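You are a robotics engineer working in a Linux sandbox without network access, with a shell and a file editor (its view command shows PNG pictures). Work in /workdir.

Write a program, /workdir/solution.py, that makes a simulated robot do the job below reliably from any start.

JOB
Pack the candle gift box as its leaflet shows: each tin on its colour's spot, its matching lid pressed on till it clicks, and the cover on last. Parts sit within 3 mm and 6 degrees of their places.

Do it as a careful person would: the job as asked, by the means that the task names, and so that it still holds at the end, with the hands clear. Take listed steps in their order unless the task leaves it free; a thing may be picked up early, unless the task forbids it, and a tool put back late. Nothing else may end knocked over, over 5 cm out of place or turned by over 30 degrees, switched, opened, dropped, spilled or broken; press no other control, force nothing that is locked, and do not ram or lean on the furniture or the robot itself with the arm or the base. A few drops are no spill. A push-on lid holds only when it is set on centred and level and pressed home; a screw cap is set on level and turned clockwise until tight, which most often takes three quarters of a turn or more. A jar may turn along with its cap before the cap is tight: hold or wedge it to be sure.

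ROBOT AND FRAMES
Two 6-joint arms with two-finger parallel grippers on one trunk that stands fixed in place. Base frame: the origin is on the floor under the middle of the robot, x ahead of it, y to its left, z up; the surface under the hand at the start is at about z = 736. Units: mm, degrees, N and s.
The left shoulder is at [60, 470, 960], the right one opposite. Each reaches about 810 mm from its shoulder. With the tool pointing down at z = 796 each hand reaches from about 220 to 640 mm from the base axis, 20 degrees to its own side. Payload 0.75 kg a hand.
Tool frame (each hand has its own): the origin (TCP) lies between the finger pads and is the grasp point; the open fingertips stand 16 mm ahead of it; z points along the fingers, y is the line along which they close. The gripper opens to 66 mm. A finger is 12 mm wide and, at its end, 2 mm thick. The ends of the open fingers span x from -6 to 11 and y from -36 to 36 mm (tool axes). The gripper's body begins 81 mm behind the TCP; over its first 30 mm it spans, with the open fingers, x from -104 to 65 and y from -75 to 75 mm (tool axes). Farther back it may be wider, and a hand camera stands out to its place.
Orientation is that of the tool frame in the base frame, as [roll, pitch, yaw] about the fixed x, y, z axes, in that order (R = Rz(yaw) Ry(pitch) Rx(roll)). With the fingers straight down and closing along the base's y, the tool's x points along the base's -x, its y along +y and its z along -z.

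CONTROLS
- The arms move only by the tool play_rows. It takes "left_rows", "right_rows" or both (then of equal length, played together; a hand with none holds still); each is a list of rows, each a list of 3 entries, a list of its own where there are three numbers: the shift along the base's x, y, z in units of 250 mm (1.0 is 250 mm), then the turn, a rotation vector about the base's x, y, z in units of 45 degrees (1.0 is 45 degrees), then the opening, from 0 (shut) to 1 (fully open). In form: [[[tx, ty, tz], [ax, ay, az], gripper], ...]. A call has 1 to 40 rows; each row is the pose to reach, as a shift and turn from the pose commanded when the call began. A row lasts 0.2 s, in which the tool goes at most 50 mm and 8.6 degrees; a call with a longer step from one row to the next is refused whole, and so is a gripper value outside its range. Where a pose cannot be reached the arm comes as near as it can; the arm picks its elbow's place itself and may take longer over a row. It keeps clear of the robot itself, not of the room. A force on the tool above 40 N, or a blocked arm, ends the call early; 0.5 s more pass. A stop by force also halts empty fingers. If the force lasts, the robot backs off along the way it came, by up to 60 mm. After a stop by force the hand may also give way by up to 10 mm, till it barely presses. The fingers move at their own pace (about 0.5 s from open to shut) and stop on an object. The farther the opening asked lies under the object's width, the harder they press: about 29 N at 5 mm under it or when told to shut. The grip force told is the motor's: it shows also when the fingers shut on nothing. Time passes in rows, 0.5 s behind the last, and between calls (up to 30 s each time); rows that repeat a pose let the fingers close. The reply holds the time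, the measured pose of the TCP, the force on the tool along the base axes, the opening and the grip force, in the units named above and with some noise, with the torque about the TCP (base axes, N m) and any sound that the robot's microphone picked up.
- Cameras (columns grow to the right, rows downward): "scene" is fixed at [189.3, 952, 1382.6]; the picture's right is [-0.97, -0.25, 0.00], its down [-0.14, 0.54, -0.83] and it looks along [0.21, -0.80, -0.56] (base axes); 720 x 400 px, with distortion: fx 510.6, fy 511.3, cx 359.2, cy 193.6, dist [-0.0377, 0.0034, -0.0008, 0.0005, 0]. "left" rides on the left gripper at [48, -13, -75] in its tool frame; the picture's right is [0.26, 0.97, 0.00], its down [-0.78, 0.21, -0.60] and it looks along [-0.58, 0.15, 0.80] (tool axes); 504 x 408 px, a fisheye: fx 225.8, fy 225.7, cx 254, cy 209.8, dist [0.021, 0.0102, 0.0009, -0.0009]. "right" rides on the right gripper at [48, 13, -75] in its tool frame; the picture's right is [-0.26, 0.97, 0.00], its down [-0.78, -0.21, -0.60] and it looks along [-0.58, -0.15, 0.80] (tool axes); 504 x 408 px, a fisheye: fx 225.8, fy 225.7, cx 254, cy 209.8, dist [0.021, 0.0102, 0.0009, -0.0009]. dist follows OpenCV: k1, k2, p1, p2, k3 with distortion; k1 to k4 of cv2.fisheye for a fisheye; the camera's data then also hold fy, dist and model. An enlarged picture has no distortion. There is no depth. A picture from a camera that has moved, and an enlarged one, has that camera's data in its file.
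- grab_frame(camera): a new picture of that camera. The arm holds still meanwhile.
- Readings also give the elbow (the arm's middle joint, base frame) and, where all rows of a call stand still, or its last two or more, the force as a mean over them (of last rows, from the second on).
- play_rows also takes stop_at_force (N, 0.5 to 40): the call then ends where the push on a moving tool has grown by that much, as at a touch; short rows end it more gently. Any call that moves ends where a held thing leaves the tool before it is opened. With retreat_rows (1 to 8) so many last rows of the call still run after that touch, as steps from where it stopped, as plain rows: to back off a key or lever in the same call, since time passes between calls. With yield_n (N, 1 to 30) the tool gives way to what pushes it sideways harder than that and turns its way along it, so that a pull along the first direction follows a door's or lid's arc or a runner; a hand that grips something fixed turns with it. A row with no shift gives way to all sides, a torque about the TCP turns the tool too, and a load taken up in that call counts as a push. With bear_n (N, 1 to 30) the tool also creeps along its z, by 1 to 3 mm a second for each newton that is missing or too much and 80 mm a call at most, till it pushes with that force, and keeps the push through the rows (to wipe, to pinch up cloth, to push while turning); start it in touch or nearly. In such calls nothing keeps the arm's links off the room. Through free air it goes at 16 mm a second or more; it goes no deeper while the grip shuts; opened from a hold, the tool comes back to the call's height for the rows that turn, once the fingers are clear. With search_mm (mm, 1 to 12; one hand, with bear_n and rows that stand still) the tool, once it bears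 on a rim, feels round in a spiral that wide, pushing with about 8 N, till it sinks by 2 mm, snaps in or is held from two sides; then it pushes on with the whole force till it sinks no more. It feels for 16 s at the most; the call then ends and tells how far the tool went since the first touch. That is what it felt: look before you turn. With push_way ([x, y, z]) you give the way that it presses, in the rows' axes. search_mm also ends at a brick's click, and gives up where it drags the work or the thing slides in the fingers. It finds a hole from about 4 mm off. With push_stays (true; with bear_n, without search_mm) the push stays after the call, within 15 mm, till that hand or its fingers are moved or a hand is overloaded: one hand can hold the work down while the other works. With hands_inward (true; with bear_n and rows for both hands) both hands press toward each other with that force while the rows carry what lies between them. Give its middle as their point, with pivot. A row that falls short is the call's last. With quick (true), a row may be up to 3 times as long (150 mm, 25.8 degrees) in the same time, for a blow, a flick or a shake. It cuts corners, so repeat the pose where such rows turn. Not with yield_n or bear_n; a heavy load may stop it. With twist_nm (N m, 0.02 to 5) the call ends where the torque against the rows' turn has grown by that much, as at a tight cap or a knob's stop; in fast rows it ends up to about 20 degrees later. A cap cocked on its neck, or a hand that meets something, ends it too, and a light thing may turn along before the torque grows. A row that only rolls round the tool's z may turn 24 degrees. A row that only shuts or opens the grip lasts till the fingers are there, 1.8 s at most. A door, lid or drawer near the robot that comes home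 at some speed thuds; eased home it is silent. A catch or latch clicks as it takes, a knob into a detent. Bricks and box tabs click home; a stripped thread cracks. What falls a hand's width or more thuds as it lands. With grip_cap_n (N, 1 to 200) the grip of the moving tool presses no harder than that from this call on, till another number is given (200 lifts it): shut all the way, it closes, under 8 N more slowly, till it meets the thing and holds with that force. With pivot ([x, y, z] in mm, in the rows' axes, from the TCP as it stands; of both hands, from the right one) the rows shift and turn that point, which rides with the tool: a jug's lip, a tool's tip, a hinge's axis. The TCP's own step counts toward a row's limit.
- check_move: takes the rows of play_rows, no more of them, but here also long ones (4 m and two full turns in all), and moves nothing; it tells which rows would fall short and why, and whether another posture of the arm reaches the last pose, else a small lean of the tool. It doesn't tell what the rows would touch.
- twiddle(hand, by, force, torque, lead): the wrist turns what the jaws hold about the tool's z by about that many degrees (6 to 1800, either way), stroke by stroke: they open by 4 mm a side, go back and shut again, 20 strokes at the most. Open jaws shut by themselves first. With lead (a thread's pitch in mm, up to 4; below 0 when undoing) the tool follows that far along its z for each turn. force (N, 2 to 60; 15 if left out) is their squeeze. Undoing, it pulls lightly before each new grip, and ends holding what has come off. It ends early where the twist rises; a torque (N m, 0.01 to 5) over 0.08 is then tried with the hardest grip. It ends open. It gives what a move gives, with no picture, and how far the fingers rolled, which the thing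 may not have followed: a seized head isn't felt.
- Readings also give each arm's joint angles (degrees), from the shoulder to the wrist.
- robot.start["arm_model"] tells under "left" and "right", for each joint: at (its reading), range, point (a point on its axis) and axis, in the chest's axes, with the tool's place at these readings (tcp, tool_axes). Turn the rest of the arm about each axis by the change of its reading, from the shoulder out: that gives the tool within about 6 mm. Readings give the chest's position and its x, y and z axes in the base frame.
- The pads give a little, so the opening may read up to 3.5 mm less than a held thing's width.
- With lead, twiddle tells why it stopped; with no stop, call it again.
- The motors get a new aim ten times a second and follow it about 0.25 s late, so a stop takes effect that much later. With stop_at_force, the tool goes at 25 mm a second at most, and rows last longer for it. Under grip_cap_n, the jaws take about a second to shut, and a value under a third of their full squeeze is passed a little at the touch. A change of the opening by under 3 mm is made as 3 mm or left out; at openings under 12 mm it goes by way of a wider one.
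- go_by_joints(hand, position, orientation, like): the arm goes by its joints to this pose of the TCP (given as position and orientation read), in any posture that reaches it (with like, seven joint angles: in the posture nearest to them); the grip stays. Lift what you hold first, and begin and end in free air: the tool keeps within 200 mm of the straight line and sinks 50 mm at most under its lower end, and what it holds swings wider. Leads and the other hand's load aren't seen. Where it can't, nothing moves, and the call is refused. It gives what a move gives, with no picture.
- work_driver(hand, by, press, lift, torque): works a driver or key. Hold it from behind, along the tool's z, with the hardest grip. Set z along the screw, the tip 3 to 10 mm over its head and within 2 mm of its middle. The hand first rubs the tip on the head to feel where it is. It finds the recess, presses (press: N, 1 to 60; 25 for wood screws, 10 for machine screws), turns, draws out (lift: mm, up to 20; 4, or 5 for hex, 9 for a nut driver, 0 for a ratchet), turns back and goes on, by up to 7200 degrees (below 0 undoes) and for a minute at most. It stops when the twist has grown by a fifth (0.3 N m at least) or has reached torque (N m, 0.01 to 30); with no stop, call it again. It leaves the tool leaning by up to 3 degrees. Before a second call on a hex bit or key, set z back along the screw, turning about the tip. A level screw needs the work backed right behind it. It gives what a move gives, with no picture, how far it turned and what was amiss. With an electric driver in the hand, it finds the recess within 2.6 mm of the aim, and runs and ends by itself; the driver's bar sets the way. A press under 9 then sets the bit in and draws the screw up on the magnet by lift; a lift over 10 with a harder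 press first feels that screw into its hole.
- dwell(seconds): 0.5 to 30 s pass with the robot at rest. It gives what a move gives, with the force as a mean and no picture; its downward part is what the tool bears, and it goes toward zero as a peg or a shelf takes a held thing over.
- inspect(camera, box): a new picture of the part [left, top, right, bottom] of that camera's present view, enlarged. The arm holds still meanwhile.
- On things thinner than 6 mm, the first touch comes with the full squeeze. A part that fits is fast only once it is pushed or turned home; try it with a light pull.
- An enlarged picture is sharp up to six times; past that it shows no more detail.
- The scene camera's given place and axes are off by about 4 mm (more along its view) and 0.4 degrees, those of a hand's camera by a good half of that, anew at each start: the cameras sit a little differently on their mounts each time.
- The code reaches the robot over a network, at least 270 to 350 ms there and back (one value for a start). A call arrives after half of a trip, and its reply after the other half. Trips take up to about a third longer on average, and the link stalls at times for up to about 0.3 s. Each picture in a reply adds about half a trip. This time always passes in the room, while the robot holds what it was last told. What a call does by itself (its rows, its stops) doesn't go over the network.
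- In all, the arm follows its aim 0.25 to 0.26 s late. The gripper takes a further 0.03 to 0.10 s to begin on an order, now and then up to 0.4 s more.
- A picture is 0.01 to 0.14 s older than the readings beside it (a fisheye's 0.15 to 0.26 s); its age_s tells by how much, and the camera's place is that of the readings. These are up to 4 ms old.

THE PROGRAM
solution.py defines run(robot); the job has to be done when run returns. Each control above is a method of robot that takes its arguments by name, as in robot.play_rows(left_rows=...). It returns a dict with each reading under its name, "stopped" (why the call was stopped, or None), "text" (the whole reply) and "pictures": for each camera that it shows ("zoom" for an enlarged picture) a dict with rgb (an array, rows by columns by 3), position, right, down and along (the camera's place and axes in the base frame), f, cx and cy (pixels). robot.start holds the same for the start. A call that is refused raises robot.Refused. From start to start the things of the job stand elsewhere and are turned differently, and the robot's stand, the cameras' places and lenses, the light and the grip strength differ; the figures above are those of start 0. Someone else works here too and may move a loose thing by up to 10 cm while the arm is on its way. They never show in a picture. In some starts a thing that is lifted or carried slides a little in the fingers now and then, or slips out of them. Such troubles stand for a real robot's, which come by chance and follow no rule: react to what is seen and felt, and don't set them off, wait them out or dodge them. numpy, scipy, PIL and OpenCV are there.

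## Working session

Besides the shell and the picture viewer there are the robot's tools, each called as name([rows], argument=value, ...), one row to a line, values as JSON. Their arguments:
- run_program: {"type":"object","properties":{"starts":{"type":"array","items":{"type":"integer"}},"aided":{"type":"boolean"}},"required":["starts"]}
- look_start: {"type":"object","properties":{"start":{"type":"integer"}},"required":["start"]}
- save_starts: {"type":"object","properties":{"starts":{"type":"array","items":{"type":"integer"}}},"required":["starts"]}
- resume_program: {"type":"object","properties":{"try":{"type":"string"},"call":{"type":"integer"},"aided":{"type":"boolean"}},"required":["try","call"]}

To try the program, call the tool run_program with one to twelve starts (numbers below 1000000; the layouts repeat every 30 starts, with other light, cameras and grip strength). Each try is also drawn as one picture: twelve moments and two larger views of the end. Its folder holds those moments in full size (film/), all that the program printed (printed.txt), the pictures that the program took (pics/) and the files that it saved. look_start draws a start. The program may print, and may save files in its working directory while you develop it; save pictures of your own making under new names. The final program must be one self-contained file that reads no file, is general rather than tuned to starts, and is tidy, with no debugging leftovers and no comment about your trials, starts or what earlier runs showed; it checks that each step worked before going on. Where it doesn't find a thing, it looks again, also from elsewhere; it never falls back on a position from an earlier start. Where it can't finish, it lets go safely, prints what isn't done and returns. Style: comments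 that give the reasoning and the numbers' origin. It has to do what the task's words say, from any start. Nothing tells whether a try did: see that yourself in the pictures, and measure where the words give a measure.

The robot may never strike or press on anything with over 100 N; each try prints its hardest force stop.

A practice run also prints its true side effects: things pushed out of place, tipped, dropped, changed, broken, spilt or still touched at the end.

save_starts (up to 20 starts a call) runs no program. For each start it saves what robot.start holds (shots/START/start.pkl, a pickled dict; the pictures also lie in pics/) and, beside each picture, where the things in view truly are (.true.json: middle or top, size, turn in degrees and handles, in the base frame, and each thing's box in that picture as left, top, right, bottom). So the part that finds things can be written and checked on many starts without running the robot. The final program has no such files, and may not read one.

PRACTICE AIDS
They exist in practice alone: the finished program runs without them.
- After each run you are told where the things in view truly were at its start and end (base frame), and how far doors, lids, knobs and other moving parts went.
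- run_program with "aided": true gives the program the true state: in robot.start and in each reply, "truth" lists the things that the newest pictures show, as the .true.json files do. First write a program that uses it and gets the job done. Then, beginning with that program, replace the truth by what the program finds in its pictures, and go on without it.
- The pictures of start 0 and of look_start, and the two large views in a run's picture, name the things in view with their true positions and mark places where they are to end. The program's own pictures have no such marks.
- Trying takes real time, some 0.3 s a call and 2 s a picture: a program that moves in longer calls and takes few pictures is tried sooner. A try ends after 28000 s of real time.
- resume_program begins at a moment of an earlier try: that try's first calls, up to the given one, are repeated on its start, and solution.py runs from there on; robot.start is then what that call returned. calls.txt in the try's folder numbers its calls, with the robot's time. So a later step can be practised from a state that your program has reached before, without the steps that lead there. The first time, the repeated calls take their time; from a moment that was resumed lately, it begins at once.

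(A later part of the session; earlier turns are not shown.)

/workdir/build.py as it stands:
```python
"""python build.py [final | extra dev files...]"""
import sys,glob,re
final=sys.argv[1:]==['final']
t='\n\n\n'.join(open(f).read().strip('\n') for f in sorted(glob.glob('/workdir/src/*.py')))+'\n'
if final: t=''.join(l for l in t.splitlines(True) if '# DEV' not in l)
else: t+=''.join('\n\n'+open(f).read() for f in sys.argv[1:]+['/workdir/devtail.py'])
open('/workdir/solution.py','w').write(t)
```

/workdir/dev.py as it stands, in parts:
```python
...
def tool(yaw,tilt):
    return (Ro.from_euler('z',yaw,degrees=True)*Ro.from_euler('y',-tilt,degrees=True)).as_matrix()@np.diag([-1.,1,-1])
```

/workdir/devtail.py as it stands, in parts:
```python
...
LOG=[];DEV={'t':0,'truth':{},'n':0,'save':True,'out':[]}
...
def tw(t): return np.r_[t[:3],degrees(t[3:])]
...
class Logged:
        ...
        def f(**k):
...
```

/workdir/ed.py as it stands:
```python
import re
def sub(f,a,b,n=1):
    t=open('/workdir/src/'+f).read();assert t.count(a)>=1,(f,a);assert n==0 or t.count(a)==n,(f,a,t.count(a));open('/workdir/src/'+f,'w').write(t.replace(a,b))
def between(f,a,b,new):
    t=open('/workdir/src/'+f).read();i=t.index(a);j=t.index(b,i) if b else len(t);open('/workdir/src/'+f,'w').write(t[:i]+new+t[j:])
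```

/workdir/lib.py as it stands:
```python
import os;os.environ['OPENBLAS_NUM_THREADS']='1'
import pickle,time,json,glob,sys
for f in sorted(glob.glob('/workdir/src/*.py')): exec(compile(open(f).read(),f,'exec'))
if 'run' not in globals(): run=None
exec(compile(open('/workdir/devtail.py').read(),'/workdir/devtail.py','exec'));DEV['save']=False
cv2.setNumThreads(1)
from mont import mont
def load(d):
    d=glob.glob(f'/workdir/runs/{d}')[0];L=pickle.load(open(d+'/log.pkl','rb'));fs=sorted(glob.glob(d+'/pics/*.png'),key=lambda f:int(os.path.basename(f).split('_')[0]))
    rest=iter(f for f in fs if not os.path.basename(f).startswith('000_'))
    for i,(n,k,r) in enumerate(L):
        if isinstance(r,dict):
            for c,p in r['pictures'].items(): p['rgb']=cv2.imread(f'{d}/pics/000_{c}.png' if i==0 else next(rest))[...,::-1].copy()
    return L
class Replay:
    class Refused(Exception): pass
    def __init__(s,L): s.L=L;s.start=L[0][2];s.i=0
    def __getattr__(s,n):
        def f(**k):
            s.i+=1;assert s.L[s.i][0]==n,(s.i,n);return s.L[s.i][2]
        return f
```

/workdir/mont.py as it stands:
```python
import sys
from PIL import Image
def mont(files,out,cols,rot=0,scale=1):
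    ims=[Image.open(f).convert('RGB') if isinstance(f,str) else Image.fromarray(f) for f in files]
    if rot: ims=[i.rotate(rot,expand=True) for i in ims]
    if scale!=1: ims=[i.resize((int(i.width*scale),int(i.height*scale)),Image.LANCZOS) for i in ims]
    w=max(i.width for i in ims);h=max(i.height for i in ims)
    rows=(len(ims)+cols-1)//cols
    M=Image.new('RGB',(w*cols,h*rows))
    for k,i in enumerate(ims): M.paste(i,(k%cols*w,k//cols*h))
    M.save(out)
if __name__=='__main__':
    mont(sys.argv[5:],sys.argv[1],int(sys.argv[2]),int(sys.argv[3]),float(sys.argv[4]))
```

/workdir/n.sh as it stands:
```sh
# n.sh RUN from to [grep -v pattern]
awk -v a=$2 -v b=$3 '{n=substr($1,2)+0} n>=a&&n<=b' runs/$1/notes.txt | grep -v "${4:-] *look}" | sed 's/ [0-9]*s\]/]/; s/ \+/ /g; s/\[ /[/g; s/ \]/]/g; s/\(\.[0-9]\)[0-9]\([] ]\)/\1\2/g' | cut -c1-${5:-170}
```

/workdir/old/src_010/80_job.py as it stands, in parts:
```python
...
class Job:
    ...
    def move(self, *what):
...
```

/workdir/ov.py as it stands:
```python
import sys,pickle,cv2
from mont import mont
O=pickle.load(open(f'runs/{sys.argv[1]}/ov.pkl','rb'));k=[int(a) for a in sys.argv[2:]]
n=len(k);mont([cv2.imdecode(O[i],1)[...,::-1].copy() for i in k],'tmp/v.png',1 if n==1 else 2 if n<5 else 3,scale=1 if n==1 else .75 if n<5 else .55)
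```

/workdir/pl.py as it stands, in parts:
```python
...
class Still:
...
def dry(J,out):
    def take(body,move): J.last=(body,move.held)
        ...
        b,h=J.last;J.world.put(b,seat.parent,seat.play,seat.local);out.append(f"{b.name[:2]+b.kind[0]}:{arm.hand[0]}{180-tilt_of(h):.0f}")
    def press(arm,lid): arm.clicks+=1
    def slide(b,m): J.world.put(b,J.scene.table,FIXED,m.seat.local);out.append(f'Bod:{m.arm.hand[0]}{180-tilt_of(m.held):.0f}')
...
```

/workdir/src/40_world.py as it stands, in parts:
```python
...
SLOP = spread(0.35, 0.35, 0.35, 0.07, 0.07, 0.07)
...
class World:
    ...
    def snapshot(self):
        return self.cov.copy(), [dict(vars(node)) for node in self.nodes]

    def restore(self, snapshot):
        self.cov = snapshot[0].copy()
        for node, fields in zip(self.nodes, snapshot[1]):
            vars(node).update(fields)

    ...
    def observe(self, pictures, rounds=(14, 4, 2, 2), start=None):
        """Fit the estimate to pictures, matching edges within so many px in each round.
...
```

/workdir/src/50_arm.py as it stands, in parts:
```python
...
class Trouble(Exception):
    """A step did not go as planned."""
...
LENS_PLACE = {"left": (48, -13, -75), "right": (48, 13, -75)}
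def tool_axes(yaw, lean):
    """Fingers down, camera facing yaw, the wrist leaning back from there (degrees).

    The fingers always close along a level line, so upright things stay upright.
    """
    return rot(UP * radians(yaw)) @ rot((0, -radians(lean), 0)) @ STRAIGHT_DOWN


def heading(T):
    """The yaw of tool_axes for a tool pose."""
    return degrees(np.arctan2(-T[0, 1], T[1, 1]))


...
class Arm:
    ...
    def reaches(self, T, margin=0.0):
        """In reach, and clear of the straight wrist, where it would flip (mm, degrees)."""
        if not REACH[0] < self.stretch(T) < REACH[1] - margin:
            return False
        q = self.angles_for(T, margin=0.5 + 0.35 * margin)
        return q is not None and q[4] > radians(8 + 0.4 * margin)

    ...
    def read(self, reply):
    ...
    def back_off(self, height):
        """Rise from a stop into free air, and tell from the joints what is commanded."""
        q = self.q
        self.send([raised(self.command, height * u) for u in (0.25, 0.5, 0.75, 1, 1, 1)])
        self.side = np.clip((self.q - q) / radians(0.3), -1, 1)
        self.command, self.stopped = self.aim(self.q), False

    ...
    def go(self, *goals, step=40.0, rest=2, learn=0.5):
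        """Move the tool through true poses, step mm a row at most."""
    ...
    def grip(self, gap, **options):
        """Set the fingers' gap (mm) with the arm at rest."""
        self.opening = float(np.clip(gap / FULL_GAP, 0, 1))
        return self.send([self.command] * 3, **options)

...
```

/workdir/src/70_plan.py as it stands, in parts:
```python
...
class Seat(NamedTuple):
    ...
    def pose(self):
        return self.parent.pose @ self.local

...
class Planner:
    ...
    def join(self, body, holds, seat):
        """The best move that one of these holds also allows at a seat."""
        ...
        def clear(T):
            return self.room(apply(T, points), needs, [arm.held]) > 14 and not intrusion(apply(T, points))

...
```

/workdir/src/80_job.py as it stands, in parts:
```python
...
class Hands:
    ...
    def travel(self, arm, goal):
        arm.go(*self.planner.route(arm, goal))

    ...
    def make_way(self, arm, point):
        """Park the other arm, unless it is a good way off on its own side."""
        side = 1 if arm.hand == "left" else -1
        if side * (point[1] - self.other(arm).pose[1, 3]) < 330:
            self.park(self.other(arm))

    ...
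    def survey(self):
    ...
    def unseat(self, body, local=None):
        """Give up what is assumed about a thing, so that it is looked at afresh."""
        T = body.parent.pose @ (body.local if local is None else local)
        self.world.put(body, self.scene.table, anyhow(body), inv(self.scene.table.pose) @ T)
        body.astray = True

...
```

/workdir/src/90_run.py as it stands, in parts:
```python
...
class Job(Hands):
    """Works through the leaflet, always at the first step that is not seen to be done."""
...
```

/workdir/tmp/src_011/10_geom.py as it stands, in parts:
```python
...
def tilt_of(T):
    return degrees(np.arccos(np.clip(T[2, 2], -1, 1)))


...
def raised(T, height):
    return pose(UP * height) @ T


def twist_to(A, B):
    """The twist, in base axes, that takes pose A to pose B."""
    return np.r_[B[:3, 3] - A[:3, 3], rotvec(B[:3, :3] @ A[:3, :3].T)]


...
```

```bash
cd /workdir && sed -i 's/arm.clicks+=1/arm.clicked=True/' pl.py && python pl.py '[(n,n,0) for n in range(20)]' 2>&1 | cut -c1-200 | tail -22
cat > exp_fall.py <<'E'
STAGED={}
def bring(J,b,move,_bring=Job.bring):
    """practice only: tip a tin out of the hand on its way to the box"""
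    rg=STAGED.setdefault('rg',np.random.default_rng(int(J.robot.start['left_position'][0]*10)))
    if b.kind=='tin': STAGED.get(b,[]).append((len(LOG),round(tilt_of(b.pose)),DEV['truth'][b.name]['tilt']))
    if b.kind!='tin' or b in STAGED or not move.arm or b.colour in('orange','yellow'): return _bring(J,b,move)
    STAGED[b]=[];p0=b.pose[:3,3];J.take(b,move);arm=move.arm;arm.go(raised(arm.pose,25),step=10);J.make_way(arm,J.scene.box.pose[:3,3])
    lean=180-tilt_of(arm.pose)
    for k in range(200):
        u=rg.uniform(.1,.75);p=p0*(1-u)+u*J.seats[b].pose[:3,3];p[2]=J.scene.table.local[2,3]+105
        T=pose(p,tool_axes(heading(arm.pose)+rg.uniform(-60,60),lean+rg.choice([-1,1])*rg.uniform(45,65)))
        if arm.reaches(T,10) and tilt_of(T)>105:
            try: J.travel(arm,T);break
            except Trouble: pass
    J.unseat(b);arm.held=None;arm.grip(66);arm.back_off(35);raise Trouble('staged')
Job.bring=bring
def to_do(J,f=Job.to_do): return [b for b in f(J) if b.kind in('divider','tin')]
Job.to_do=to_do
def finish(J,f=Job.finish):
    f(J);print({b.colour:v for b,v in STAGED.items() if b!='rg'})
Job.finish=finish
E
python build.py exp_fall.py
```

```text
(no output)
```

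run_program(starts=[14,15,18,19], aided=true)

```text
start 14: the program ran to its end; ended at 1804 s after 763 calls; force stops 0; side effects: none; picture: runs/017_start14/film.png
truly, at the start (base frame, mm): teal gift box middle [470.0, 218.0, 754.0], turned -84.0 degrees; long divider middle [339.0, 445.0, 757.0], turned -75.0 degrees; short divider middle [305.0, 436.0, 757.0], turned -75.0 degrees; short divider middle [270.0, 427.0, 757.0], turned -75.0 degrees; purple candle tin middle [586.0, -29.0, 758.0], turned -126.0 degrees; pink candle tin middle [410.0, -133.0, 758.0], turned -111.0 degrees; yellow candle tin middle [582.0, -116.0, 758.0], turned -75.0 degrees; green candle tin middle [490.0, -38.0, 758.0], turned -72.0 degrees; blue candle tin middle [501.0, 53.0, 758.0], turned -58.0 degrees; orange candle tin middle [500.0, -121.0, 758.0], turned -38.0 degrees; long matchbox middle [324.0, 234.0, 759.0], turned -55.0 degrees; teal box cover middle [447.0, 475.0, 766.0], turned -83.0 degrees; purple tin lid middle [300.0, 16.0, 745.0], turned -75.0 degrees; pink tin lid middle [404.0, -39.0, 745.0], turned -75.0 degrees; yellow tin lid middle [325.0, -146.0, 745.0], turned -89.0 degrees; green tin lid middle [334.0, 100.0, 745.0], turned -81.0 degrees
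truly, at the end (base frame, mm): teal gift box middle [471.0, 218.0, 754.0], turned -84.0 degrees; long divider middle [470.0, 232.0, 755.0], turned -84.0 degrees; short divider middle [473.0, 202.0, 755.0], turned 6.0 degrees; short divider middle [466.0, 261.0, 755.0], turned 6.0 degrees; purple candle tin middle [586.0, -29.0, 758.0], turned -126.0 degrees; pink candle tin middle [450.0, 49.0, 759.0], turned 155.0 degrees; yellow candle tin middle [506.0, 175.0, 761.0], turned -34.0 degrees; blue candle tin middle [440.0, 228.0, 761.0], turned -29.0 degrees; orange candle tin middle [445.0, 169.0, 761.0], turned 2.0 degrees; long matchbox middle [324.0, 234.0, 759.0], turned -55.0 degrees; teal box cover middle [447.0, 475.0, 766.0], turned -83.0 degrees; purple tin lid middle [300.0, 16.0, 745.0], turned -75.0 degrees; pink tin lid middle [404.0, -39.0, 745.0], turned -75.0 degrees; yellow tin lid middle [325.0, -146.0, 745.0], turned -89.0 degrees; green tin lid middle [334.0, 100.0, 745.0], turned -81.0 degrees; blue tin lid middle [397.0, 36.0, 745.0], turned -83.0 degrees
Setback: staged
Setback: the blue tin is not where it was
Setback: staged
Setback: staged
Setback: the pink tin is nowhere to be seen
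Setback: the pink tin is nowhere to be seen
Setback: the pink tin is nowhere to be seen
Setback: the pink tin is nowhere to be seen
Setback: the pink tin is nowhere to be seen
Setback: the pink tin is nowhere to be seen
Setback: the pink tin is nowhere to be seen
Setback: the pink tin is nowhere to be seen
Setback: the pink tin is nowhere to be seen
Setback: the pink tin is nowhere to be seen
Not done: pink tin, purple tin
{'blue': [(183, 99, 98), (197, 98, 98), (215, 0, 0)], 'green': [(253, 89, 90), (274, 0, 0)], 'pink': []}
TRUE 16 [('yellow lid', (369.5, 0)), ('purple lid', (340.8, 0)), ('purple tin', (336.8, 0))] tilt 180
{'BLOCKED': 0, 'CENTRE': 1, 'FIND': 19, 'REFIT': 12, 'DRAW': 0}

start 15: the program ran to its end; ended at 968 s after 456 calls; force stops 0; side effects: none; picture: runs/017_start15/film.png
truly, at the start (base frame, mm): teal gift box middle [429.0, 200.0, 763.0], turned -89.0 degrees; long divider middle [331.0, 433.0, 765.0], turned -84.0 degrees; short divider middle [295.0, 429.0, 765.0], turned -84.0 degrees; short divider middle [259.0, 425.0, 765.0], turned -84.0 degrees; purple candle tin middle [579.0, -45.0, 767.0], turned -126.0 degrees; pink candle tin middle [417.0, -138.0, 767.0], turned -107.0 degrees; yellow candle tin middle [586.0, -136.0, 767.0], turned -92.0 degrees; green candle tin middle [495.0, -50.0, 767.0], turned -75.0 degrees; blue candle tin middle [511.0, 44.0, 767.0], turned -49.0 degrees; orange candle tin middle [501.0, -134.0, 767.0], turned -41.0 degrees; long matchbox middle [321.0, 248.0, 767.0], turned -84.0 degrees; teal box cover middle [472.0, 448.0, 775.0], turned -85.0 degrees; purple tin lid middle [331.0, 31.0, 753.0], turned -89.0 degrees; pink tin lid middle [409.0, -53.0, 753.0],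 turned -88.0 degrees; yellow tin lid middle [338.0, -143.0, 753.0], turned -92.0 degrees; green tin lid middle [288.0, 143.0, 753.0], turned -86.0 degrees
truly, at the end (base frame, mm): teal gift box middle [433.0, 196.0, 763.0], turned -90.0 degrees; long divider middle [433.0, 210.0, 763.0], turned -90.0 degrees; short divider middle [434.0, 179.0, 763.0], turned 0.0 degrees; short divider middle [433.0, 240.0, 763.0], turned 1.0 degrees; purple candle tin middle [464.0, 271.0, 770.0], turned 130.0 degrees; pink candle tin middle [465.0, 211.0, 770.0], turned 27.0 degrees; yellow candle tin middle [464.0, 149.0, 770.0], turned -47.0 degrees; green candle tin middle [403.0, 270.0, 770.0], turned -56.0 degrees; blue candle tin middle [403.0, 210.0, 770.0], turned -99.0 degrees; orange candle tin middle [404.0, 150.0, 770.0], turned 4.0 degrees; long matchbox middle [321.0, 248.0, 767.0], turned -84.0 degrees; teal box cover middle [472.0, 448.0, 775.0], turned -85.0 degrees; purple tin lid middle [331.0, 31.0, 753.0], turned -89.0 degrees; pink tin lid middle [409.0, -53.0, 753.0], turned -88.0 degrees; yellow tin lid middle [338.0, -143.0, 753.0], turned -92.0 degrees; green tin lid middle [288.0, 143.0, 753.0], turned -86.0 degrees
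Setback: staged
Setback: staged
Setback: staged
Setback: staged
Setback: the purple tin is not where it was
Setback: the purple tin is not where it was
The gift box is packed.
{'blue': [(196, 0, 0)], 'green': [(242, 1, 0)], 'pink': [(333, 19, 19)], 'purple': [(400, 33, 90), (404, 34, 90), (414, 90, 90), (434, 0, 0)]}
TRUE 15 [('yellow lid', (319.4, 0)), ('purple lid', (275.1, 0)), ('pink lid', (270.1, 0))] tilt 0
{'BLOCKED': 1, 'CENTRE': 1, 'FIND': 9, 'REFIT': 2, 'DRAW': 0}

start 18: the program ran to its end; ended at 1293 s after 613 calls; force stops 0; side effects: none; picture: runs/017_start18/film.png
truly, at the start (base frame, mm): teal gift box middle [510.0, 138.0, 759.0], turned -103.0 degrees; long divider middle [448.0, 389.0, 762.0], turned -97.0 degrees; short divider middle [413.0, 394.0, 762.0], turned -97.0 degrees; short divider middle [377.0, 398.0, 762.0], turned -97.0 degrees; purple candle tin middle [631.0, -150.0, 763.0], turned -114.0 degrees; pink candle tin middle [389.0, -203.0, 763.0], turned -119.0 degrees; yellow candle tin middle [556.0, -219.0, 763.0], turned -102.0 degrees; green candle tin middle [490.0, -122.0, 763.0], turned -95.0 degrees; blue candle tin middle [507.0, -38.0, 763.0], turned -64.0 degrees; orange candle tin middle [472.0, -211.0, 763.0], turned -51.0 degrees; long matchbox middle [331.0, 172.0, 764.0], turned -74.0 degrees; teal box cover middle [546.0, 383.0, 771.0], turned -96.0 degrees; purple tin lid middle [329.0, -21.0, 750.0], turned -120.0 degrees; pink tin lid middle [418.0, -121.0, 750.0], turned -93.0 degrees; yellow tin lid middle [298.0, -197.0, 750.0], turned -109.0 degrees; green tin lid middle [333.0, 64.0, 750.0], turned -100.0 degrees
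truly, at the end (base frame, mm): teal gift box middle [508.0, 138.0, 759.0], turned -103.0 degrees; long divider middle [512.0, 152.0, 760.0], turned -103.0 degrees; short divider middle [505.0, 122.0, 760.0], turned -13.0 degrees; short divider middle [519.0, 181.0, 760.0], turned -13.0 degrees; purple candle tin middle [556.0, 203.0, 766.0], turned -44.0 degrees; pink candle tin middle [541.0, 144.0, 766.0], turned -98.0 degrees; yellow candle tin middle [528.0, 85.0, 766.0], turned -55.0 degrees; green candle tin middle [496.0, 217.0, 766.0], turned -124.0 degrees; blue candle tin middle [482.0, 158.0, 766.0], turned -43.0 degrees; orange candle tin middle [469.0, 100.0, 766.0], turned -3.0 degrees; long matchbox middle [331.0, 172.0, 764.0], turned -74.0 degrees; teal box cover middle [546.0, 383.0, 771.0], turned -96.0 degrees; purple tin lid middle [289.0, -9.0, 750.0], turned -119.0 degrees; pink tin lid middle [370.0, -136.0, 750.0], turned -95.0 degrees; yellow tin lid middle [298.0, -197.0, 750.0], turned -109.0 degrees; green tin lid middle [333.0, 64.0, 750.0], turned -100.0 degrees
Setback: the second short divider is not where it was
Setback: the second short divider is not where it was
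Setback: the second short divider is not where it was
Setback: staged
Setback: staged
Setback: staged
Setback: staged
The gift box is packed.
{'blue': [(227, 0, 0), (247, 0, 0)], 'green': [(313, 38, 37), (342, 90, 90), (367, 0, 0)], 'pink': [(473, 0, 0)], 'purple': [(542, 90, 90), (564, 0, 0), (585, 0, 0)]}
TRUE 16 [('yellow lid', (365.0, 0)), ('purple lid', (341.2, 0)), ('pink lid', (329.8, 0))] tilt 0
{'BLOCKED': 0, 'CENTRE': 2, 'FIND': 15, 'REFIT': 5, 'DRAW': 0}

start 19: the program ran to its end; ended at 668 s after 306 calls; force stops 0; side effects: none; picture: runs/017_start19/film.png
truly, at the start (base frame, mm): teal gift box middle [500.0, 192.0, 765.0], turned -90.0 degrees; long divider middle [374.0, 394.0, 767.0], turned -100.0 degrees; short divider middle [339.0, 401.0, 767.0], turned -100.0 degrees; short divider middle [304.0, 407.0, 767.0], turned -100.0 degrees; purple candle tin middle [575.0, -90.0, 769.0], turned -134.0 degrees; pink candle tin middle [402.0, -174.0, 769.0], turned -113.0 degrees; yellow candle tin middle [585.0, -172.0, 769.0], turned -94.0 degrees; green candle tin middle [486.0, -90.0, 769.0], turned -79.0 degrees; blue candle tin middle [487.0, 15.0, 769.0], turned -43.0 degrees; orange candle tin middle [486.0, -174.0, 769.0], turned -45.0 degrees; long matchbox middle [370.0, 185.0, 769.0], turned -81.0 degrees; teal box cover middle [497.0, 424.0, 777.0], turned -90.0 degrees; purple tin lid middle [314.0, 3.0, 755.0], turned -94.0 degrees; pink tin lid middle [402.0, -95.0, 755.0], turned -88.0 degrees; yellow tin lid middle [304.0, -183.0, 755.0], turned -94.0 degrees; green tin lid middle [341.0, 83.0, 755.0], turned -80.0 degrees
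truly, at the end (base frame, mm): teal gift box middle [501.0, 192.0, 765.0], turned -90.0 degrees; long divider middle [502.0, 205.0, 765.0], turned -90.0 degrees; short divider middle [502.0, 175.0, 765.0], turned 0.0 degrees; short divider middle [501.0, 235.0, 765.0], turned 1.0 degrees; purple candle tin middle [575.0, -90.0, 769.0], turned -134.0 degrees; pink candle tin middle [402.0, -174.0, 769.0], turned -113.0 degrees; yellow candle tin middle [585.0, -172.0, 769.0], turned -94.0 degrees; blue candle tin middle [472.0, 205.0, 772.0], turned -19.0 degrees; orange candle tin middle [471.0, 144.0, 772.0], turned -14.0 degrees; long matchbox middle [370.0, 185.0, 769.0], turned -81.0 degrees; teal box cover middle [497.0, 424.0, 777.0], turned -90.0 degrees; purple tin lid middle [314.0, 3.0, 755.0], turned -94.0 degrees; pink tin lid middle [402.0, -95.0, 755.0], turned -88.0 degrees; yellow tin lid middle [304.0, -183.0, 755.0], turned -94.0 degrees; green tin lid middle [341.0, 83.0, 755.0], turned -80.0 degrees; blue tin lid middle [402.0, -20.0, 755.0], turned -94.0 degrees
Setback: stopped in row 7 (left hand): the held thing left the tool
Setback: staged
Setback: the green tin is not where it was
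Setback: the green tin is not where it was
Setback: the green tin is not where it was
Setback: the green tin is not where it was
Setback: the green tin is not where it was
Setback: the green tin is not where it was
Setback: the green tin is not where it was
Setback: something is in the right hand's way
Setback: the green tin is not where it was
Not done: green tin, yellow tin, pink tin, purple tin
{'blue': [(170, 1, 0)], 'green': [(245, 64, 90), (263, 90, 90), (269, 90, 90), (277, 91, 90), (283, 90, 90), (287, 90, 90), (291, 90, 90), (297, 90, 90), (301, 90, 90)]}
TRUE 16 [('green tin', (540.0, 90)), ('pink tin', (400.9, 0)), ('yellow lid', (400.4, 0))] tilt 90
{'BLOCKED': 0, 'CENTRE': 0, 'FIND': 9, 'REFIT': 4, 'DRAW': 0}
```

```bash
cd /workdir && grep -n "TROUBLE" runs/017_start18/notes.txt | head -3; bash n.sh 017_start18 78 112 'settle' 200; grep -B3 "left the tool" runs/017_start19/notes.txt | cut -c1-150
```

```text
98:[92 197s] TROUBLE the second short divider is not where it was
104:[97 211s] TROUBLE the second short divider is not where it was
111:[103 225s] TROUBLE the second short divider is not where it was
[78] down -1.5 short 2.1 [0.3 0.1 1.3]
[79] look right 0.2s jump [0.3 0.4 -0.4 0. 0. 0.] err [-13. 15.3] spread 3.5 dz -0.9 missed []
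[79] peer (102, 0.93) (664, 0.91) off [0.5 -0.3 0.9 -0.2 -0.3 0.0]
[80] look left 0.8s jump [0.1 -0. -0. -0. -0. 0.] err [-13. 15.] spread 3.7 dz -0.8 missed [('purple tin', 40, 0.26)]
[80] own (40, 0.75) (612, 0.86) off [0.6 -0.1 0.5 -0.3 -0.3 0.0] slid [-0.9 0.8 0.4 -0.9 -0.1 -0.8] 1.4 [0.3 0.1 1.3]
[84] look right 0.2s jump [-0.1 -0.4 0.2 -0. 0. -0.] err [-13. 15.] spread 3.5 dz -0.9 missed []
[84] peer (113, 0.95) (670, 0.91) off [-0.0 -0.1 0. 0.5 -0. 0.0]
[85] look left 0.4s jump [-0. -0.2 -0.2 0. 0. -0.] err [-13. 14.8] spread 3.7 dz -0.9 missed []
[85] own (93, 0.69) (758, 0.88) off [-0.0 -0.2 -0. 0.2 0. 0.0] slid None 66.1 [-0.8 1.4 -2.6]
[85] gauge (105, 0.94) [0.4 -0.0 -0.0 -0.0 -0.2 -0.1]
[85] placed first short divider [0.2 -0. 0.2]
[85] FIND purple tin [623.6 -132.5 762.9]
[88] look right 0.1s jump [-0.1 0. 0. 0. -0.1 0.1] err [-7.8 15.1] spread 5.0 dz -0.8 missed []
[88] PLAN second short divider 2.6 ('left', 10, 'box', array([508.23, 196.5]), 0)
[88] MOVE second short divider
[90] look left 0.2s jump [-0.6 0.6 -0.1 -0. -0. 0.] err [-10.3 14.5] spread 6.1 dz -0.8 missed []
[92] look left 0.5s jump [0.1 0.4 -0.2 0. 0. -0.1] err [-10. 14.9] spread 6.2 dz -0.8 missed [('second short divider', 75, 0.28)]
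[92] TROUBLE the second short divider is not where it was
[93] FIND second short divider [362.6 409.8 761.5]
[95] look left 0.2s jump [0.8 0.7 -0.1 0.1 -0. 0.1] err [-14.7 14.1] spread 2.5 dz -0.9 missed []
[95] PLAN second short divider 2.6 ('left', 10, 'box', array([508.06, 196.7]), 0)
[95] MOVE second short divider
[97] look left 0.4s jump [-1. 0.5 0.2 0. -0. -0.] err [-10.4 14.6] spread 6.0 dz -0.9 missed [('second short divider', 79, 0.3)]
[97] TROUBLE the second short divider is not where it was
[97] FIND second short divider [362.3 409.5 761.0]
[99] look left 0.1s jump [0.3 0.9 -0.4 -0. 0. 0.] err [-14.7 14.] spread 2.4 dz -1.0 missed []
[99] PLAN second short divider 2.6 ('left', 10, 'box', array([507.99, 196.7]), 0)
[99] MOVE second short divider
[101] look left 0.2s jump [-0.9 0.3 0.3 -0. -0. -0.] err [-10.4 14.5] spread 6.0 dz -1.0 missed []
[103] look left 0.3s jump [0.3 -0. -0.2 0. 0. -0.] err [-9.1 15.] spread 7.2 dz -1.0 missed [('second short divider', 75, 0.3)]
[103] TROUBLE the second short divider is not where it was
[104] FIND second short divider [362.2 409.3 760.6]
[106] look left 0.3s jump [0.3 0.4 -0.1 0. -0. 0.1] err [-14.8 13.9] spread 2.4 dz -1.0 missed [('second short divider', 74, 0.3)]
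[106] FALLEN second short divider 1 0.7 (array([309.28, 527.23, 846.6]), 135.07)
[108] look left 0.1s jump [0.4 0.2 0.1 0.1 0. 0.1] err [-16.5 15.3] spread 0.0 dz -1.0 missed [('second short divider', 60, 0.0)]
[110] look left 0.1s jump [-0.8 0.2 -0. 0. 0.1 -0.1] err [-16.6 15.4] spread 0.0 dz -1.0 missed []
[112] REFIT 2 [('second short divider', (26, 0.01), (26, 0.80))]
[112] look left 0.2s jump [0.1 0.5 0.2 0.1 -0. 0.1] err [-16.5 15.2] spread 0.0 dz -1.0 missed []
[112] PLAN second short divider 2.7 ('left', 10, 'box', array([507.98, 196.7]), 0)
[112] MOVE second short divider
[162 324s]  settle 3 [-1.66 -1.29 -0.29 -0.05 0.05 0.2 ]
[163 326s]  settle 4 [-1.66 -0.99 -1. 0.29 -0.01 -0.3 ]
[164 328s] gripped blue tin 46.60 [-1.36 -0.79 -0.5 0.29 -0.01 -0.3 ] [0.4 0.1 2. ]
[165 331s] TROUBLE stopped in row 7 (left hand): the held thing left the tool
```

```bash
cd /workdir && bash n.sh 017_start18 0 45 'settle\|FOUND' 150; grep " look " runs/017_start18/notes.txt | awk 'NR%25==0' | cut -c1-110; cat rp.py | head -30
```

```text
[0] look left 3.0s jump [9.8 -13.6 -14.4 1.7 1.4 0.3] err [11.6 -26.1] spread 7.3 dz -13.5 missed [] unknown ['cover', 'leaflet', 'rack', 'blue lid', 
[0] look right 2.6s jump [7.4 -14.7 0.5 -0.6 -1.1 0.4] err [16.9 -10.2] spread 20.3 dz -7.0 missed [] unknown ['cover', 'leaflet', 'rack', 'pink lid',
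[3] look right 1.5s jump [10.5 -5.8 4.1 0.6 -0.2 -0.4] err [16.9 -7.3] spread 15.4 dz -7.8 missed [] unknown ['cover', 'leaflet', 'rack', 'pink lid', 
[5] look right 1.5s jump [-11.1 3.3 -4.4 1. 0.6 0.] err [13.6 -8.4] spread 11.9 dz -10.7 missed [] unknown ['cover', 'leaflet', 'rack']
[7] look right 1.0s jump [7.4 2.5 0.6 -0.5 0.7 -0.] err [18.5 -9.] spread 6.0 dz -10.3 missed [('pink lid', 41, 0.22)] unknown ['cover', 'leaflet', 'r
[9] look right 0.9s jump [7.5 -3.2 -1.3 0.2 0.6 -0.3] err [13.2 -9.3] spread 7.1 dz -10.8 missed [] unknown ['cover', 'rack']
[11] look right 0.6s jump [7. 4.3 -0.2 -0.9 -0.7 0.2] err [16.7 -9.6] spread 7.2 dz -10.9 missed [] unknown ['cover', 'rack']
[13] look right 0.5s jump [-1.3 -1.2 -1.9 0.4 0.3 -0.3] err [16.7 -9.1] spread 8.0 dz -10.5 missed [] unknown ['cover', 'rack']
[16] look left 1.0s jump [3.6 -1. -2.6 -0.6 1. 0.1] err [9. -7.9] spread 6.4 dz -9.9 missed [('long divider', 58, 0.19)]
[18] look left 0.2s jump [-2.6 -3.7 2.5 0.2 0.2 0.1] err [2.5 -4.7] spread 6.7 dz -9.9 missed []
[20] REFIT 2 [('leaflet', (163, 0.28), (159, 0.66))]
[20] look left 0.7s jump [10.4 2.9 2.3 0.6 -0.5 0.2] err [8.1 -8.1] spread 7.0 dz -7.9 missed []
[22] look left 0.4s jump [-0.6 1.1 3.3 -0.6 0.6 -0.9] err [12.9 -6.8] spread 10.0 dz -7.4 missed []
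[24] look left 0.7s jump [-2. 0.4 -2.8 0. 0.1 0.1] err [11.8 -6.7] spread 9.3 dz -7.3 missed []
[26] look left 0.8s jump [0.4 -0.1 2.4 0.2 0.2 0.] err [7.6 -6.7] spread 5.1 dz -7.2 missed []
[26] PLAN long divider 1.4 ('left', 0, 'box', array([500.4 , 166.7]), 0)
[26] MOVE long divider
[28] look left 0.5s jump [-1.7 0.2 -0.5 0. -0.1 0.] err [-10.6 14.5] spread 5.9 dz -0.3 missed []
[30] look left 0.2s jump [0.6 0.1 -0.2 -0. 0. -0.] err [-16. 15.6] spread 4.0 dz -0.4 missed []
[32] gripped long divider 1.4 [-1.2 0.8 -0.4 0.1 0.1 -0.0] [-3.4 0.9 0.8]
[36] look right 0.3s jump [0.8 -0.1 0.5 -0.1 0. -0.] err [-12.1 15.5] spread 3.8 dz -0.5 missed []
[36] peer (181, 0.74) (760, 0.95) off [1.0 -1.4 50.9 0.2 -0.0 -0.2]
[37] look left 0.2s jump [0.1 0.2 0.6 -0. 0.1 -0.] err [-11.8 13.8] spread 2.0 dz -0.4 missed []
[37] own (90, 0.84) (507, 0.89) off [1.1 -1.4 51.7 0.3 -0.1 -0.2] slid [-0.2 0.1 -0.4 -0.6 -0.2 0.1] 1.4 [-3.7 2.3 0.7]
[39] look right 0.3s jump [-0.1 -0.3 0.2 0. -0. -0.] err [-12.2 15.2] spread 3.7 dz -0.6 missed []
[39] peer (180, 0.88) (779, 0.93) off [1.4 1.3 39.2 0.5 -0.1 -0.1]
[40] look left 0.1s jump [-0.1 0.1 0.2 0. 0. 0.] err [-11.8 13.7] spread 2.0 dz -0.5 missed []
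[40] own (88, 0.86) (513, 0.88) off [1.0 1.6 39.2 0.3 -0.1 -0.0] slid [-0.3 0.2 -0.1 -0.7 -0.2 0.0] 1.4 [-4.9 4.2 1.9]
[45] down 20.4 short 0.5 [-0.1 -0.7 1.2]
[56 128s]  look left 1.0s jump [-0.3 -0.1 -0.3 0.1 -0.1 0. ] err [-10.5 14.8] spread 5.7 dz -0.7 missed []
[126 280s]  look left 0.6s jump [ 0.4 0.6 0.2 -0. -0. -0. ] err [-13.1 14.8] spread 3.6 dz -1.2 missed [('purp
[226 472s]  look right 1.7s jump [-0.2 -0.1 0.8 0.1 -0. -0.1] err [-8.9 14.7] spread 4.1 dz -1.2 missed []
[314 674s]  look left 0.5s jump [-0. 2.2 -0.1 0. -0.1 -0.2] err [-12.3 13.2] spread 4.6 dz -1.0 missed []
[412 866s]  look right 0.2s jump [ 0.1 -0.1 0.1 0. 0. -0. ] err [-10.5 13.3] spread 4.5 dz -1.1 missed []
[517 1082s]  look right 0.8s jump [-0.1 0. 0.6 0.1 0. -0. ] err [-11.9 14. ] spread 2.5 dz -0.9 missed [('purp
[587 1243s]  look left 0.1s jump [-0.4 -0.4 -0.6 0.1 -0. -0.1] err [-10.3 12.8] spread 3.0 dz -0.7 missed []
"""rp.py RUN...: replay the run's own solution.py, saving the state of all bodies at each look to RUN/states.pkl"""
import sys,pickle,multiprocessing as mp
import lib
def one(run):
    G={'__name__':'sol'};exec(open(f'runs/{run}/solution.py').read(),G);L=lib.load(run);R=lib.Replay(L);ST={};d=G['Scene'].digest
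    def digest(S,pic,search=True):
        r=d(S,pic,search);ST[R.i]=dict(hand=pic.arm.hand,camera=pic.camera,tool=pic.arm.tool.pose,gap=pic.arm.gap,table=S.table.local,things={b.name:(b.kind,b.parent.name,b.pose,S.report.get(b)) for b in S.things if b.known});return r
    G['Scene'].digest=digest;G['print']=lambda *a:None
    try: G['_run'](G['Logged'](R))
    except Exception as e: print('diverged',run,repr(e))
    pickle.dump(ST,open(f'runs/{run}/states.pkl','wb'));return len(ST)
if __name__=='__main__':
    with mp.Pool(2) as P: print(P.map(one,sys.argv[1:]))
```

```bash
cd /workdir && cat > cal.py <<'E'
"""cal.py RUN...: replay the survey, print the arms' parameters; then again with things pinned to the truth"""
from lib import *
import multiprocessing as mp
def params(J): return ' | '.join(f"{degrees(a.offsets).round(1)} {tw(twist_to(pose(a.shoulder),a.parent.local)).round(1)} {(a.lens.local[:3,3]-LENS_PLACE[h]).round(1)}" for h,a in J.arms.items())
def one(run):
    DEV['save']=True;LOG.clear();DEV['truth']={};L=load(run);J=Job(Logged(Replay(L)));S=J.scene;keep={}
    c=S.calibrate
    def cal(): keep['a']=S.album;c()
    S.calibrate=cal;J.survey();tr=DEV['truth'];W=J.world
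    def stat():
        E=np.array([b.pose[:2,3]-tr[b.name]['centre'][:2] for b in S.things if b.known and b.name in tr]);sn=W.snapshot();sh=[];sl=[]
        for p in keep['a']:
            W.cov=W.cov*1e-6;r=W.observe([p],(2,2));sh.append(sum(n*s for n,s in r.values())/sum(n for n,s in r.values()));sl.append(norm(twist_to(np.eye(4),p.arm.tool.local)/SLOP));W.restore(sn)
        return f"{np.median(E,0).round(1)} spread {norm(E-np.median(E,0),axis=1).max():.1f} share {np.mean(sh):.2f} min {min(sh):.2f} slop {np.sqrt(np.mean(np.square(sl))):.2f}"
    o=[run+' '+stat()]
    if V:
        o.append(params(J))
        for k in range(2):
            S.album=keep['a'];c();o.append('  again '+stat())
        o.append(params(J))
    return re.sub(' +',' ','\n'.join(o))
V=sys.argv[1]=='v'
if __name__=='__main__':
    with mp.Pool(2) as P:
        for r in P.imap(one,[os.path.basename(d) for a in sys.argv[1+V:] for d in sorted(glob.glob('runs/'+a))]): print(r,flush=True)
E
python cal.py v 017_start18 017_start19; python cal.py '014_*' '015_*' '017_start1[45]'
```

```text
017_start18 [-9. 15.1] spread 8.2 share 0.79 min 0.72 slop 2.49
[-0.8 0.2 -0.2 0.5 3.5 -1.2] [-6.2 8.9 1.1 -0.2 0.1 0.2] [ 1. -0. -0.7] | [ 0.7 0.4 -0.4 0.3 0.1 2.7] [-2.3 7.9 -1.2 -0.1 -0.5 0.2] [ 5.7 -0.6 -2.6]
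 again [-9. 15.4] spread 8.5 share 0.79 min 0.72 slop 2.49
 again [-9.1 15.3] spread 8.4 share 0.79 min 0.74 slop 2.48
[-0.8 0.2 -0.2 0.5 3.5 -1.1] [-6.3 8.9 0.9 -0.2 0. 0.2] [ 1. -0. -0.7] | [ 0.7 0.4 -0.3 0.3 0.1 2.6] [-2.3 8.1 -1. -0.1 -0.4 0.2] [ 5.7 -0.5 -2.6]
017_start19 [1.3 0.4] spread 1.0 share 0.81 min 0.71 slop 1.99
[-0.3 0.1 -0.3 0.4 0.1 -1.4] [ 0.3 -0. -0.1 -0.1 0.2 0. ] [-1.6 -0.1 2.7] | [ 0.9 0.1 -0. -2.4 -0.4 1.8] [ 1.3 1.7 0. -0.2 -0.1 0. ] [ 2.9 -1.2 -4.1]
 again [1.5 0.4] spread 1.2 share 0.81 min 0.71 slop 1.98
 again [1.5 0.4] spread 1.2 share 0.81 min 0.70 slop 1.98
[-0.3 0.1 -0.3 0.4 0.1 -1.4] [ 0.3 -0.2 -0.1 -0.1 0.2 0. ] [-1.6 -0.1 2.7] | [ 0.9 0.1 -0. -2.4 -0.4 1.8] [ 1.3 1.9 0.1 -0.2 -0.1 0. ] [ 2.9 -1.3 -4.1]
014_start1 [-0.5 -0.4] spread 1.7 share 0.84 min 0.74 slop 2.05
014_start11 [-24.6 -36.5] spread 26.6 share 0.82 min 0.74 slop 2.52
014_start13 [-10.4 11.8] spread 6.5 share 0.81 min 0.74 slop 2.04
014_start16 [-1.8 4.9] spread 0.9 share 0.80 min 0.71 slop 2.04
014_start17 [-3.1 -9. ] spread 8.6 share 0.81 min 0.73 slop 1.98
014_start6 [ 0.9 -14.7] spread 8.2 share 0.87 min 0.72 slop 1.94
014_start7 [ 6.5 -0.3] spread 1.7 share 0.80 min 0.70 slop 1.90
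014_start8 [-0.8 2.5] spread 1.6 share 0.81 min 0.68 slop 2.04
015_start1 [-0.1 -1. ] spread 1.4 share 0.79 min 0.68 slop 2.07
015_start10 [1.7 5.9] spread 2.8 share 0.81 min 0.72 slop 2.08
015_start12 [-5.9 -9.5] spread 5.3 share 0.79 min 0.56 slop 2.22
015_start17 [-2.8 -8.9] spread 8.7 share 0.81 min 0.72 slop 1.97
017_start14 [1.1 2.1] spread 4.2 share 0.79 min 0.59 slop 1.87
017_start15 [ 4.9 -8.8] spread 1.8 share 0.81 min 0.68 slop 1.95
```

```bash
cd /workdir && python - <<'E'
from ed import *
sub('40_world.py','''        return self.cov.copy(), [dict(vars(node)) for node in self.nodes]''','''        return self.cov.copy(), self.shifted, [dict(vars(node)) for node in self.nodes]''')
sub('40_world.py','''        self.cov = snapshot[0].copy()
        for node, fields in zip(self.nodes, snapshot[1]):''','''        cov, self.shifted, states = snapshot
        self.cov = cov.copy()
        for node, fields in zip(self.nodes, states):''')
E
python cal.py '014_*' '015_*' '017_*'
```

```text
014_start1 [0.9 1.3] spread 1.7 share 0.84 min 0.75 slop 2.10
014_start11 [-2.9 -6. ] spread 7.9 share 0.82 min 0.74 slop 2.16
014_start13 [-8. 1.3] spread 2.1 share 0.80 min 0.74 slop 1.95
014_start16 [-3.6 -0.8] spread 1.5 share 0.80 min 0.69 slop 1.99
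014_start17 [-4.4 -5.4] spread 7.2 share 0.81 min 0.72 slop 2.02
014_start6 [ 3.1 -4.1] spread 4.9 share 0.88 min 0.72 slop 1.95
014_start7 [ 3.7 -0.9] spread 1.2 share 0.80 min 0.66 slop 1.86
014_start8 [0.8 1.6] spread 1.6 share 0.81 min 0.67 slop 2.04
015_start1 [1.2 1.3] spread 1.5 share 0.79 min 0.68 slop 2.10
015_start10 [0.8 2.4] spread 1.8 share 0.81 min 0.72 slop 2.06
015_start12 [-5.2 -4.4] spread 3.8 share 0.79 min 0.57 slop 2.21
015_start17 [-4.3 -5.1] spread 7.2 share 0.81 min 0.72 slop 1.99
017_start14 [1.1 0.7] spread 3.5 share 0.79 min 0.59 slop 1.87
017_start15 [ 2.9 -2.9] spread 0.9 share 0.81 min 0.68 slop 1.92
017_start18 [-4.7 4.1] spread 5.3 share 0.79 min 0.70 slop 2.47
017_start19 [ 0.4 -0.8] spread 0.9 share 0.80 min 0.71 slop 1.93
```

```bash
cd /workdir && python - <<'E'
t=open('cal.py').read()
t=t.replace('''        for p in keep['a']:''','''        X=np.array([tr[b.name]['centre'][:2] for b in S.things if b.known and b.name in tr])@(1,1j);Y=X+E@(1,1j);X=X-X.mean();Y=Y-Y.mean();g=(X.conj()@Y)/(X.conj()@X);nm=[b.name for b in S.things if b.known and b.name in tr][np.abs(Y-g*X).argmax()]
        for p in keep['a']:''').replace('''share {np.mean(sh)''','''rot {np.angle(g,1):.2f} sc {abs(g):.4f} res {np.abs(Y-g*X).max():.1f} {nm} share {np.mean(sh)''').replace("range(2):","range(0):").replace("        o.append(params(J))\n    return","    return")
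open('cal.py','w').write(t)
E
python cal.py v 014_start11 014_start17 014_start6 017_start18 015_start12 014_start13
```

```text
014_start11 [-2.9 -6. ] spread 7.9 rot -0.95 sc 0.9999 res 0.9 purple tin share 0.82 min 0.74 slop 2.16
[-0. 0.5 -0.8 2.1 -1.1 -3.7] [-0.9 2.8 -0.2 -0.2 0.1 -0.2] [ 3.7 -0.4 -3.2] | [-1.4 0.1 -0.2 2.5 3.3 5.7] [ 1.3 -2.4 0.1 0.3 0. -0.1] [ 1.2 -2.1 -1.4]
014_start17 [-4.4 -5.4] spread 7.2 rot -0.84 sc 0.9996 res 0.9 purple lid share 0.81 min 0.72 slop 2.02
[ 0.8 -0. -0.3 -1.1 -1.6 0.9] [-0.9 -0.8 0.6 0.2 0.3 -0.1] [-0.5 1.4 0.2] | [-1. -0. -0.5 1.1 2.9 2.4] [ 0.9 0.9 -0.6 -0.1 0.2 -0.1] [ 0.3 1.3 -0.8]
014_start6 [ 3.1 -4.1] spread 4.9 rot -0.55 sc 1.0003 res 1.7 yellow tin share 0.88 min 0.72 slop 1.95
[-0.2 0.3 -0.6 1.8 -1.9 -0.7] [-0.7 1.1 -0. -0.1 0.1 -0.1] [-1.8 -0.5 1.1] | [-0.5 0.1 -0.2 0.4 0.6 1.9] [ 0.7 -0.9 -0.1 0.1 0.1 -0.1] [ 2.7 -2. -1. ]
017_start18 [-4.7 4.1] spread 5.3 rot 0.60 sc 0.9978 res 0.9 pink tin share 0.79 min 0.70 slop 2.47
[-0.6 0.4 -0.4 0.5 3.6 -1.2] [ 0.7 0.2 0.7 -0.3 0.1 0.1] [ 0.9 -0. -0.7] | [ 0.4 0.3 -0.3 0.3 0.1 2.5] [-0.6 -0.3 -0.8 -0.2 -0.4 0.1] [ 5.8 -0.4 -2.5]
015_start12 [-5.2 -4.4] spread 3.8 rot -0.47 sc 1.0001 res 0.6 green tin share 0.79 min 0.57 slop 2.21
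[-0.3 0. -0.1 1.8 0.1 -0.5] [-0.6 -0.5 -0.4 -0.2 0. -0.1] [-0.9 2.8 -0.5] | [ 0.5 -0.2 -0.2 -2.6 3. 5.3] [ 0.6 0.7 0.4 -0.3 0.3 -0.1] [-0.2 1.7 1.4]
014_start13 [-8. 1.3] spread 2.1 rot 0.20 sc 0.9997 res 0.8 long divider share 0.80 min 0.74 slop 1.95
[-0.4 0.3 0.1 0.4 2.6 -0.2] [ 0.5 -0.5 0.5 -0.1 -0.1 0.1] [-0.8 0.6 -0.6] | [ 1.2 0.2 -0.1 -2.4 1.5 -3.5] [-0.4 0.3 -0.4 -0.2 -0.1 0.1] [-4.2 -1.8 2.1]
```

```bash
cd /workdir && python ov.py 017_start18 92 106; grep -h "FIND" runs/01[57]_*/notes.txt | sed 's/.*FIND//; s/\[.*//; s/orange\|blue\|green\|yellow\|pink\|purple/C/' | sort | uniq -c
```

```text
      3  C lid 
     56  C tin 
      1  cover 
      1  first short divider 
      1  long divider 
      2  rack 
      4  second short divider 
```

View /workdir/tmp/v.png

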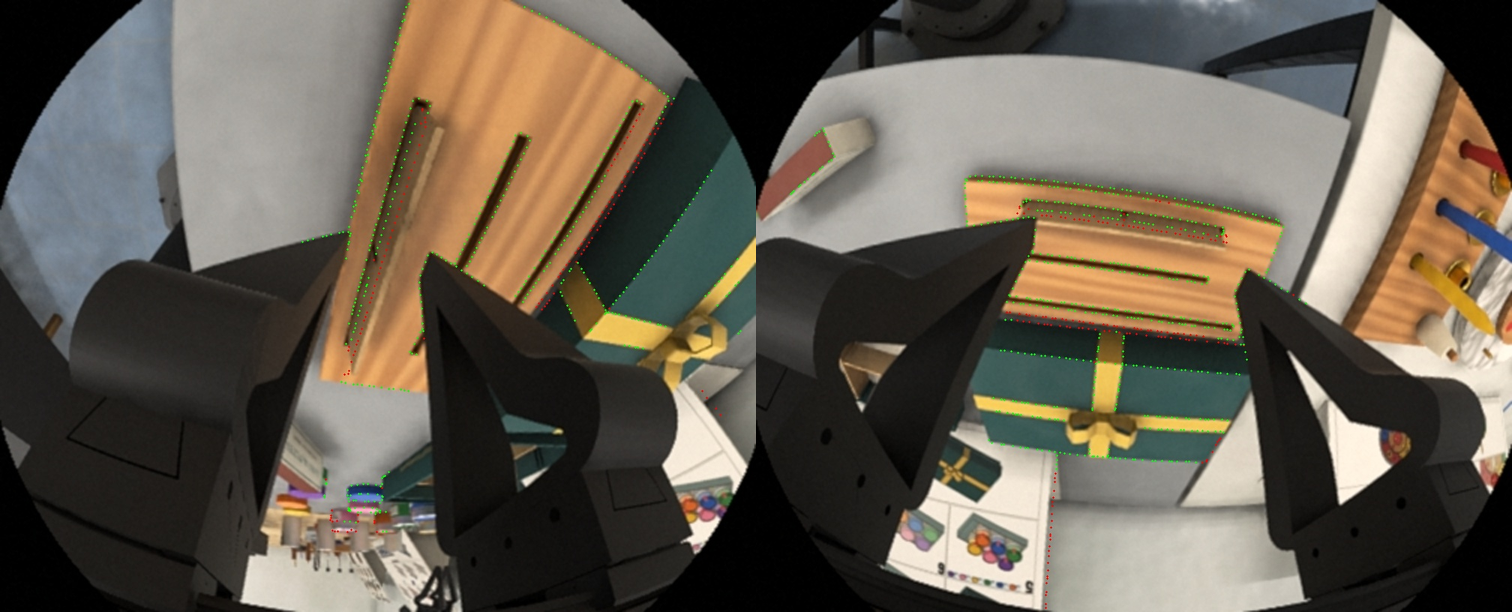

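```bash
cd /workdir && python - <<'E'
import glob,pickle,numpy as np
for d in sorted(glob.glob('runs/01[3457]_*')):
    L=pickle.load(open(d+'/log.pkl','rb'));o=[];last={}
    for i,(n,k,r) in enumerate(L[:200]):
        if not isinstance(r,dict): continue
        for t in r.get('truth') or []:
            if 'divider' in t['name']:
                key=(t['name'][0],round(t['centre'][0]/12),round(t['centre'][1]/50))
                if t['tilt']>=4 and key not in last: o.append((i,t['name'][0],t['centre'],t['tilt']));last[key]=1
    if o: print(d,o[:5])
E
bash n.sh 017_start18 56 72 'look' 150;  bash n.sh 017_start18 113 140 'look\|settle' 150
```

```text
runs/013_start0 [(32, 's', [382.0, 410.0, 755.0], 10), (32, 's', [346.0, 408.0, 755.0], 10)]
runs/013_start3 [(113, 's', [529.0, 189.0, 800.0], 4)]
runs/014_start1 [(61, 'l', [501.0, 138.0, 777.0], 4)]
runs/014_start16 [(66, 's', [458.0, 170.0, 798.0], 4)]
runs/017_start18 [(32, 's', [416.0, 393.0, 762.0], 6), (32, 's', [380.0, 398.0, 762.0], 7)]
[56] REFIT 2 [('first short divider', (80, 0.09), (83, 0.54)), ('second short divider', (81, 0.00), (81, 0.38))]
[58] settle 0 [0.1 -1.1 0.4 -0.3 -0.3 0.4]
[59] settle 0 [-0.3 0.9 -0.1 -0.2 -0.0 -0.0]
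[60] gripped first short divider 1.4 [0.4 1.5 0.2 -0.1 -0.0 -0.1] [0.7 1. 4.4]
[64] peer (141, 0.63) (698, 0.92) off [-0.7 0.4 49.9 0.6 0.1 0.8]
[65] own (44, 0.86) (654, 0.91) off [-0.1 2.4 49.8 1. 0.0 0.4] slid [-1.1 0.6 0.0 -1.1 -0.1 -0.5] 1.4 [-3.4 3.4 0.7]
[67] peer (137, 0.75) (680, 0.93) off [-0.0 -2.4 36.8 -0.4 -0. 0.2]
[68] own (45, 0.67) (645, 0.92) off [-0.3 -2.1 36.5 -0.4 0.0 0.1] slid [-0.7 0.9 0.5 -1.1 -0.0 -0.7] 1.4 [-1.4 -0.9 0.7]
[68] settle 0 [0.6 1.7 -5.1 0.4 -0.1 -0.1]
[69] settle 1 [0.4 2.4 -1.1 0. 0.0 0.3]
[70] settle 2 [2.3 1.8 1.1 0.0 -0.0 0.0]
[71] settle 3 [1.6 2.3 -0.3 0.3 0.1 0.1]
[72] settle 4 [1.4 0.2 -1.1 0.1 0.1 0.2]
[121] gripped second short divider 1.4 [0.2 -0.5 -0.1 0.1 -0.1 -0.2] [0.1 0.5 5.5]
[125] peer (138, 0.73) (559, 0.92) off [-2.0 1.2 54.2 0.9 -0.2 0.5]
[126] own (44, 0.77) (653, 0.87) off [-2.0 2.4 54.7 1.9 -0.2 0.6] slid [-0.0 0.4 -1.2 -1.2 -0.2 -0.2] 1.4 [-0.5 1.2 1.3]
[128] peer (137, 0.73) (491, 0.90) off [2.0 2.6 37.9 0.4 -0.3 0.9]
[129] own (43, 0.79) (619, 0.85) off [2.0 3.0 38.0 0.5 -0.3 1.0] slid [-0.1 0.5 -0.9 -1.2 -0.2 -0.3] 1.4 [0.3 0.3 1.9]
[137] down 20.4 short 0.0 [-0.7 -0.5 2.3]
[138] down 11.4 short 1.7 [0.3 -0.2 1.4]
[139] down -1.5 short 1.6 [-0.5 -0.3 3.3]
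[140] peer (93, 0.98) (479, 0.93) off [-0. -0.5 0.0 -0.4 -0.1 -0.1]
```

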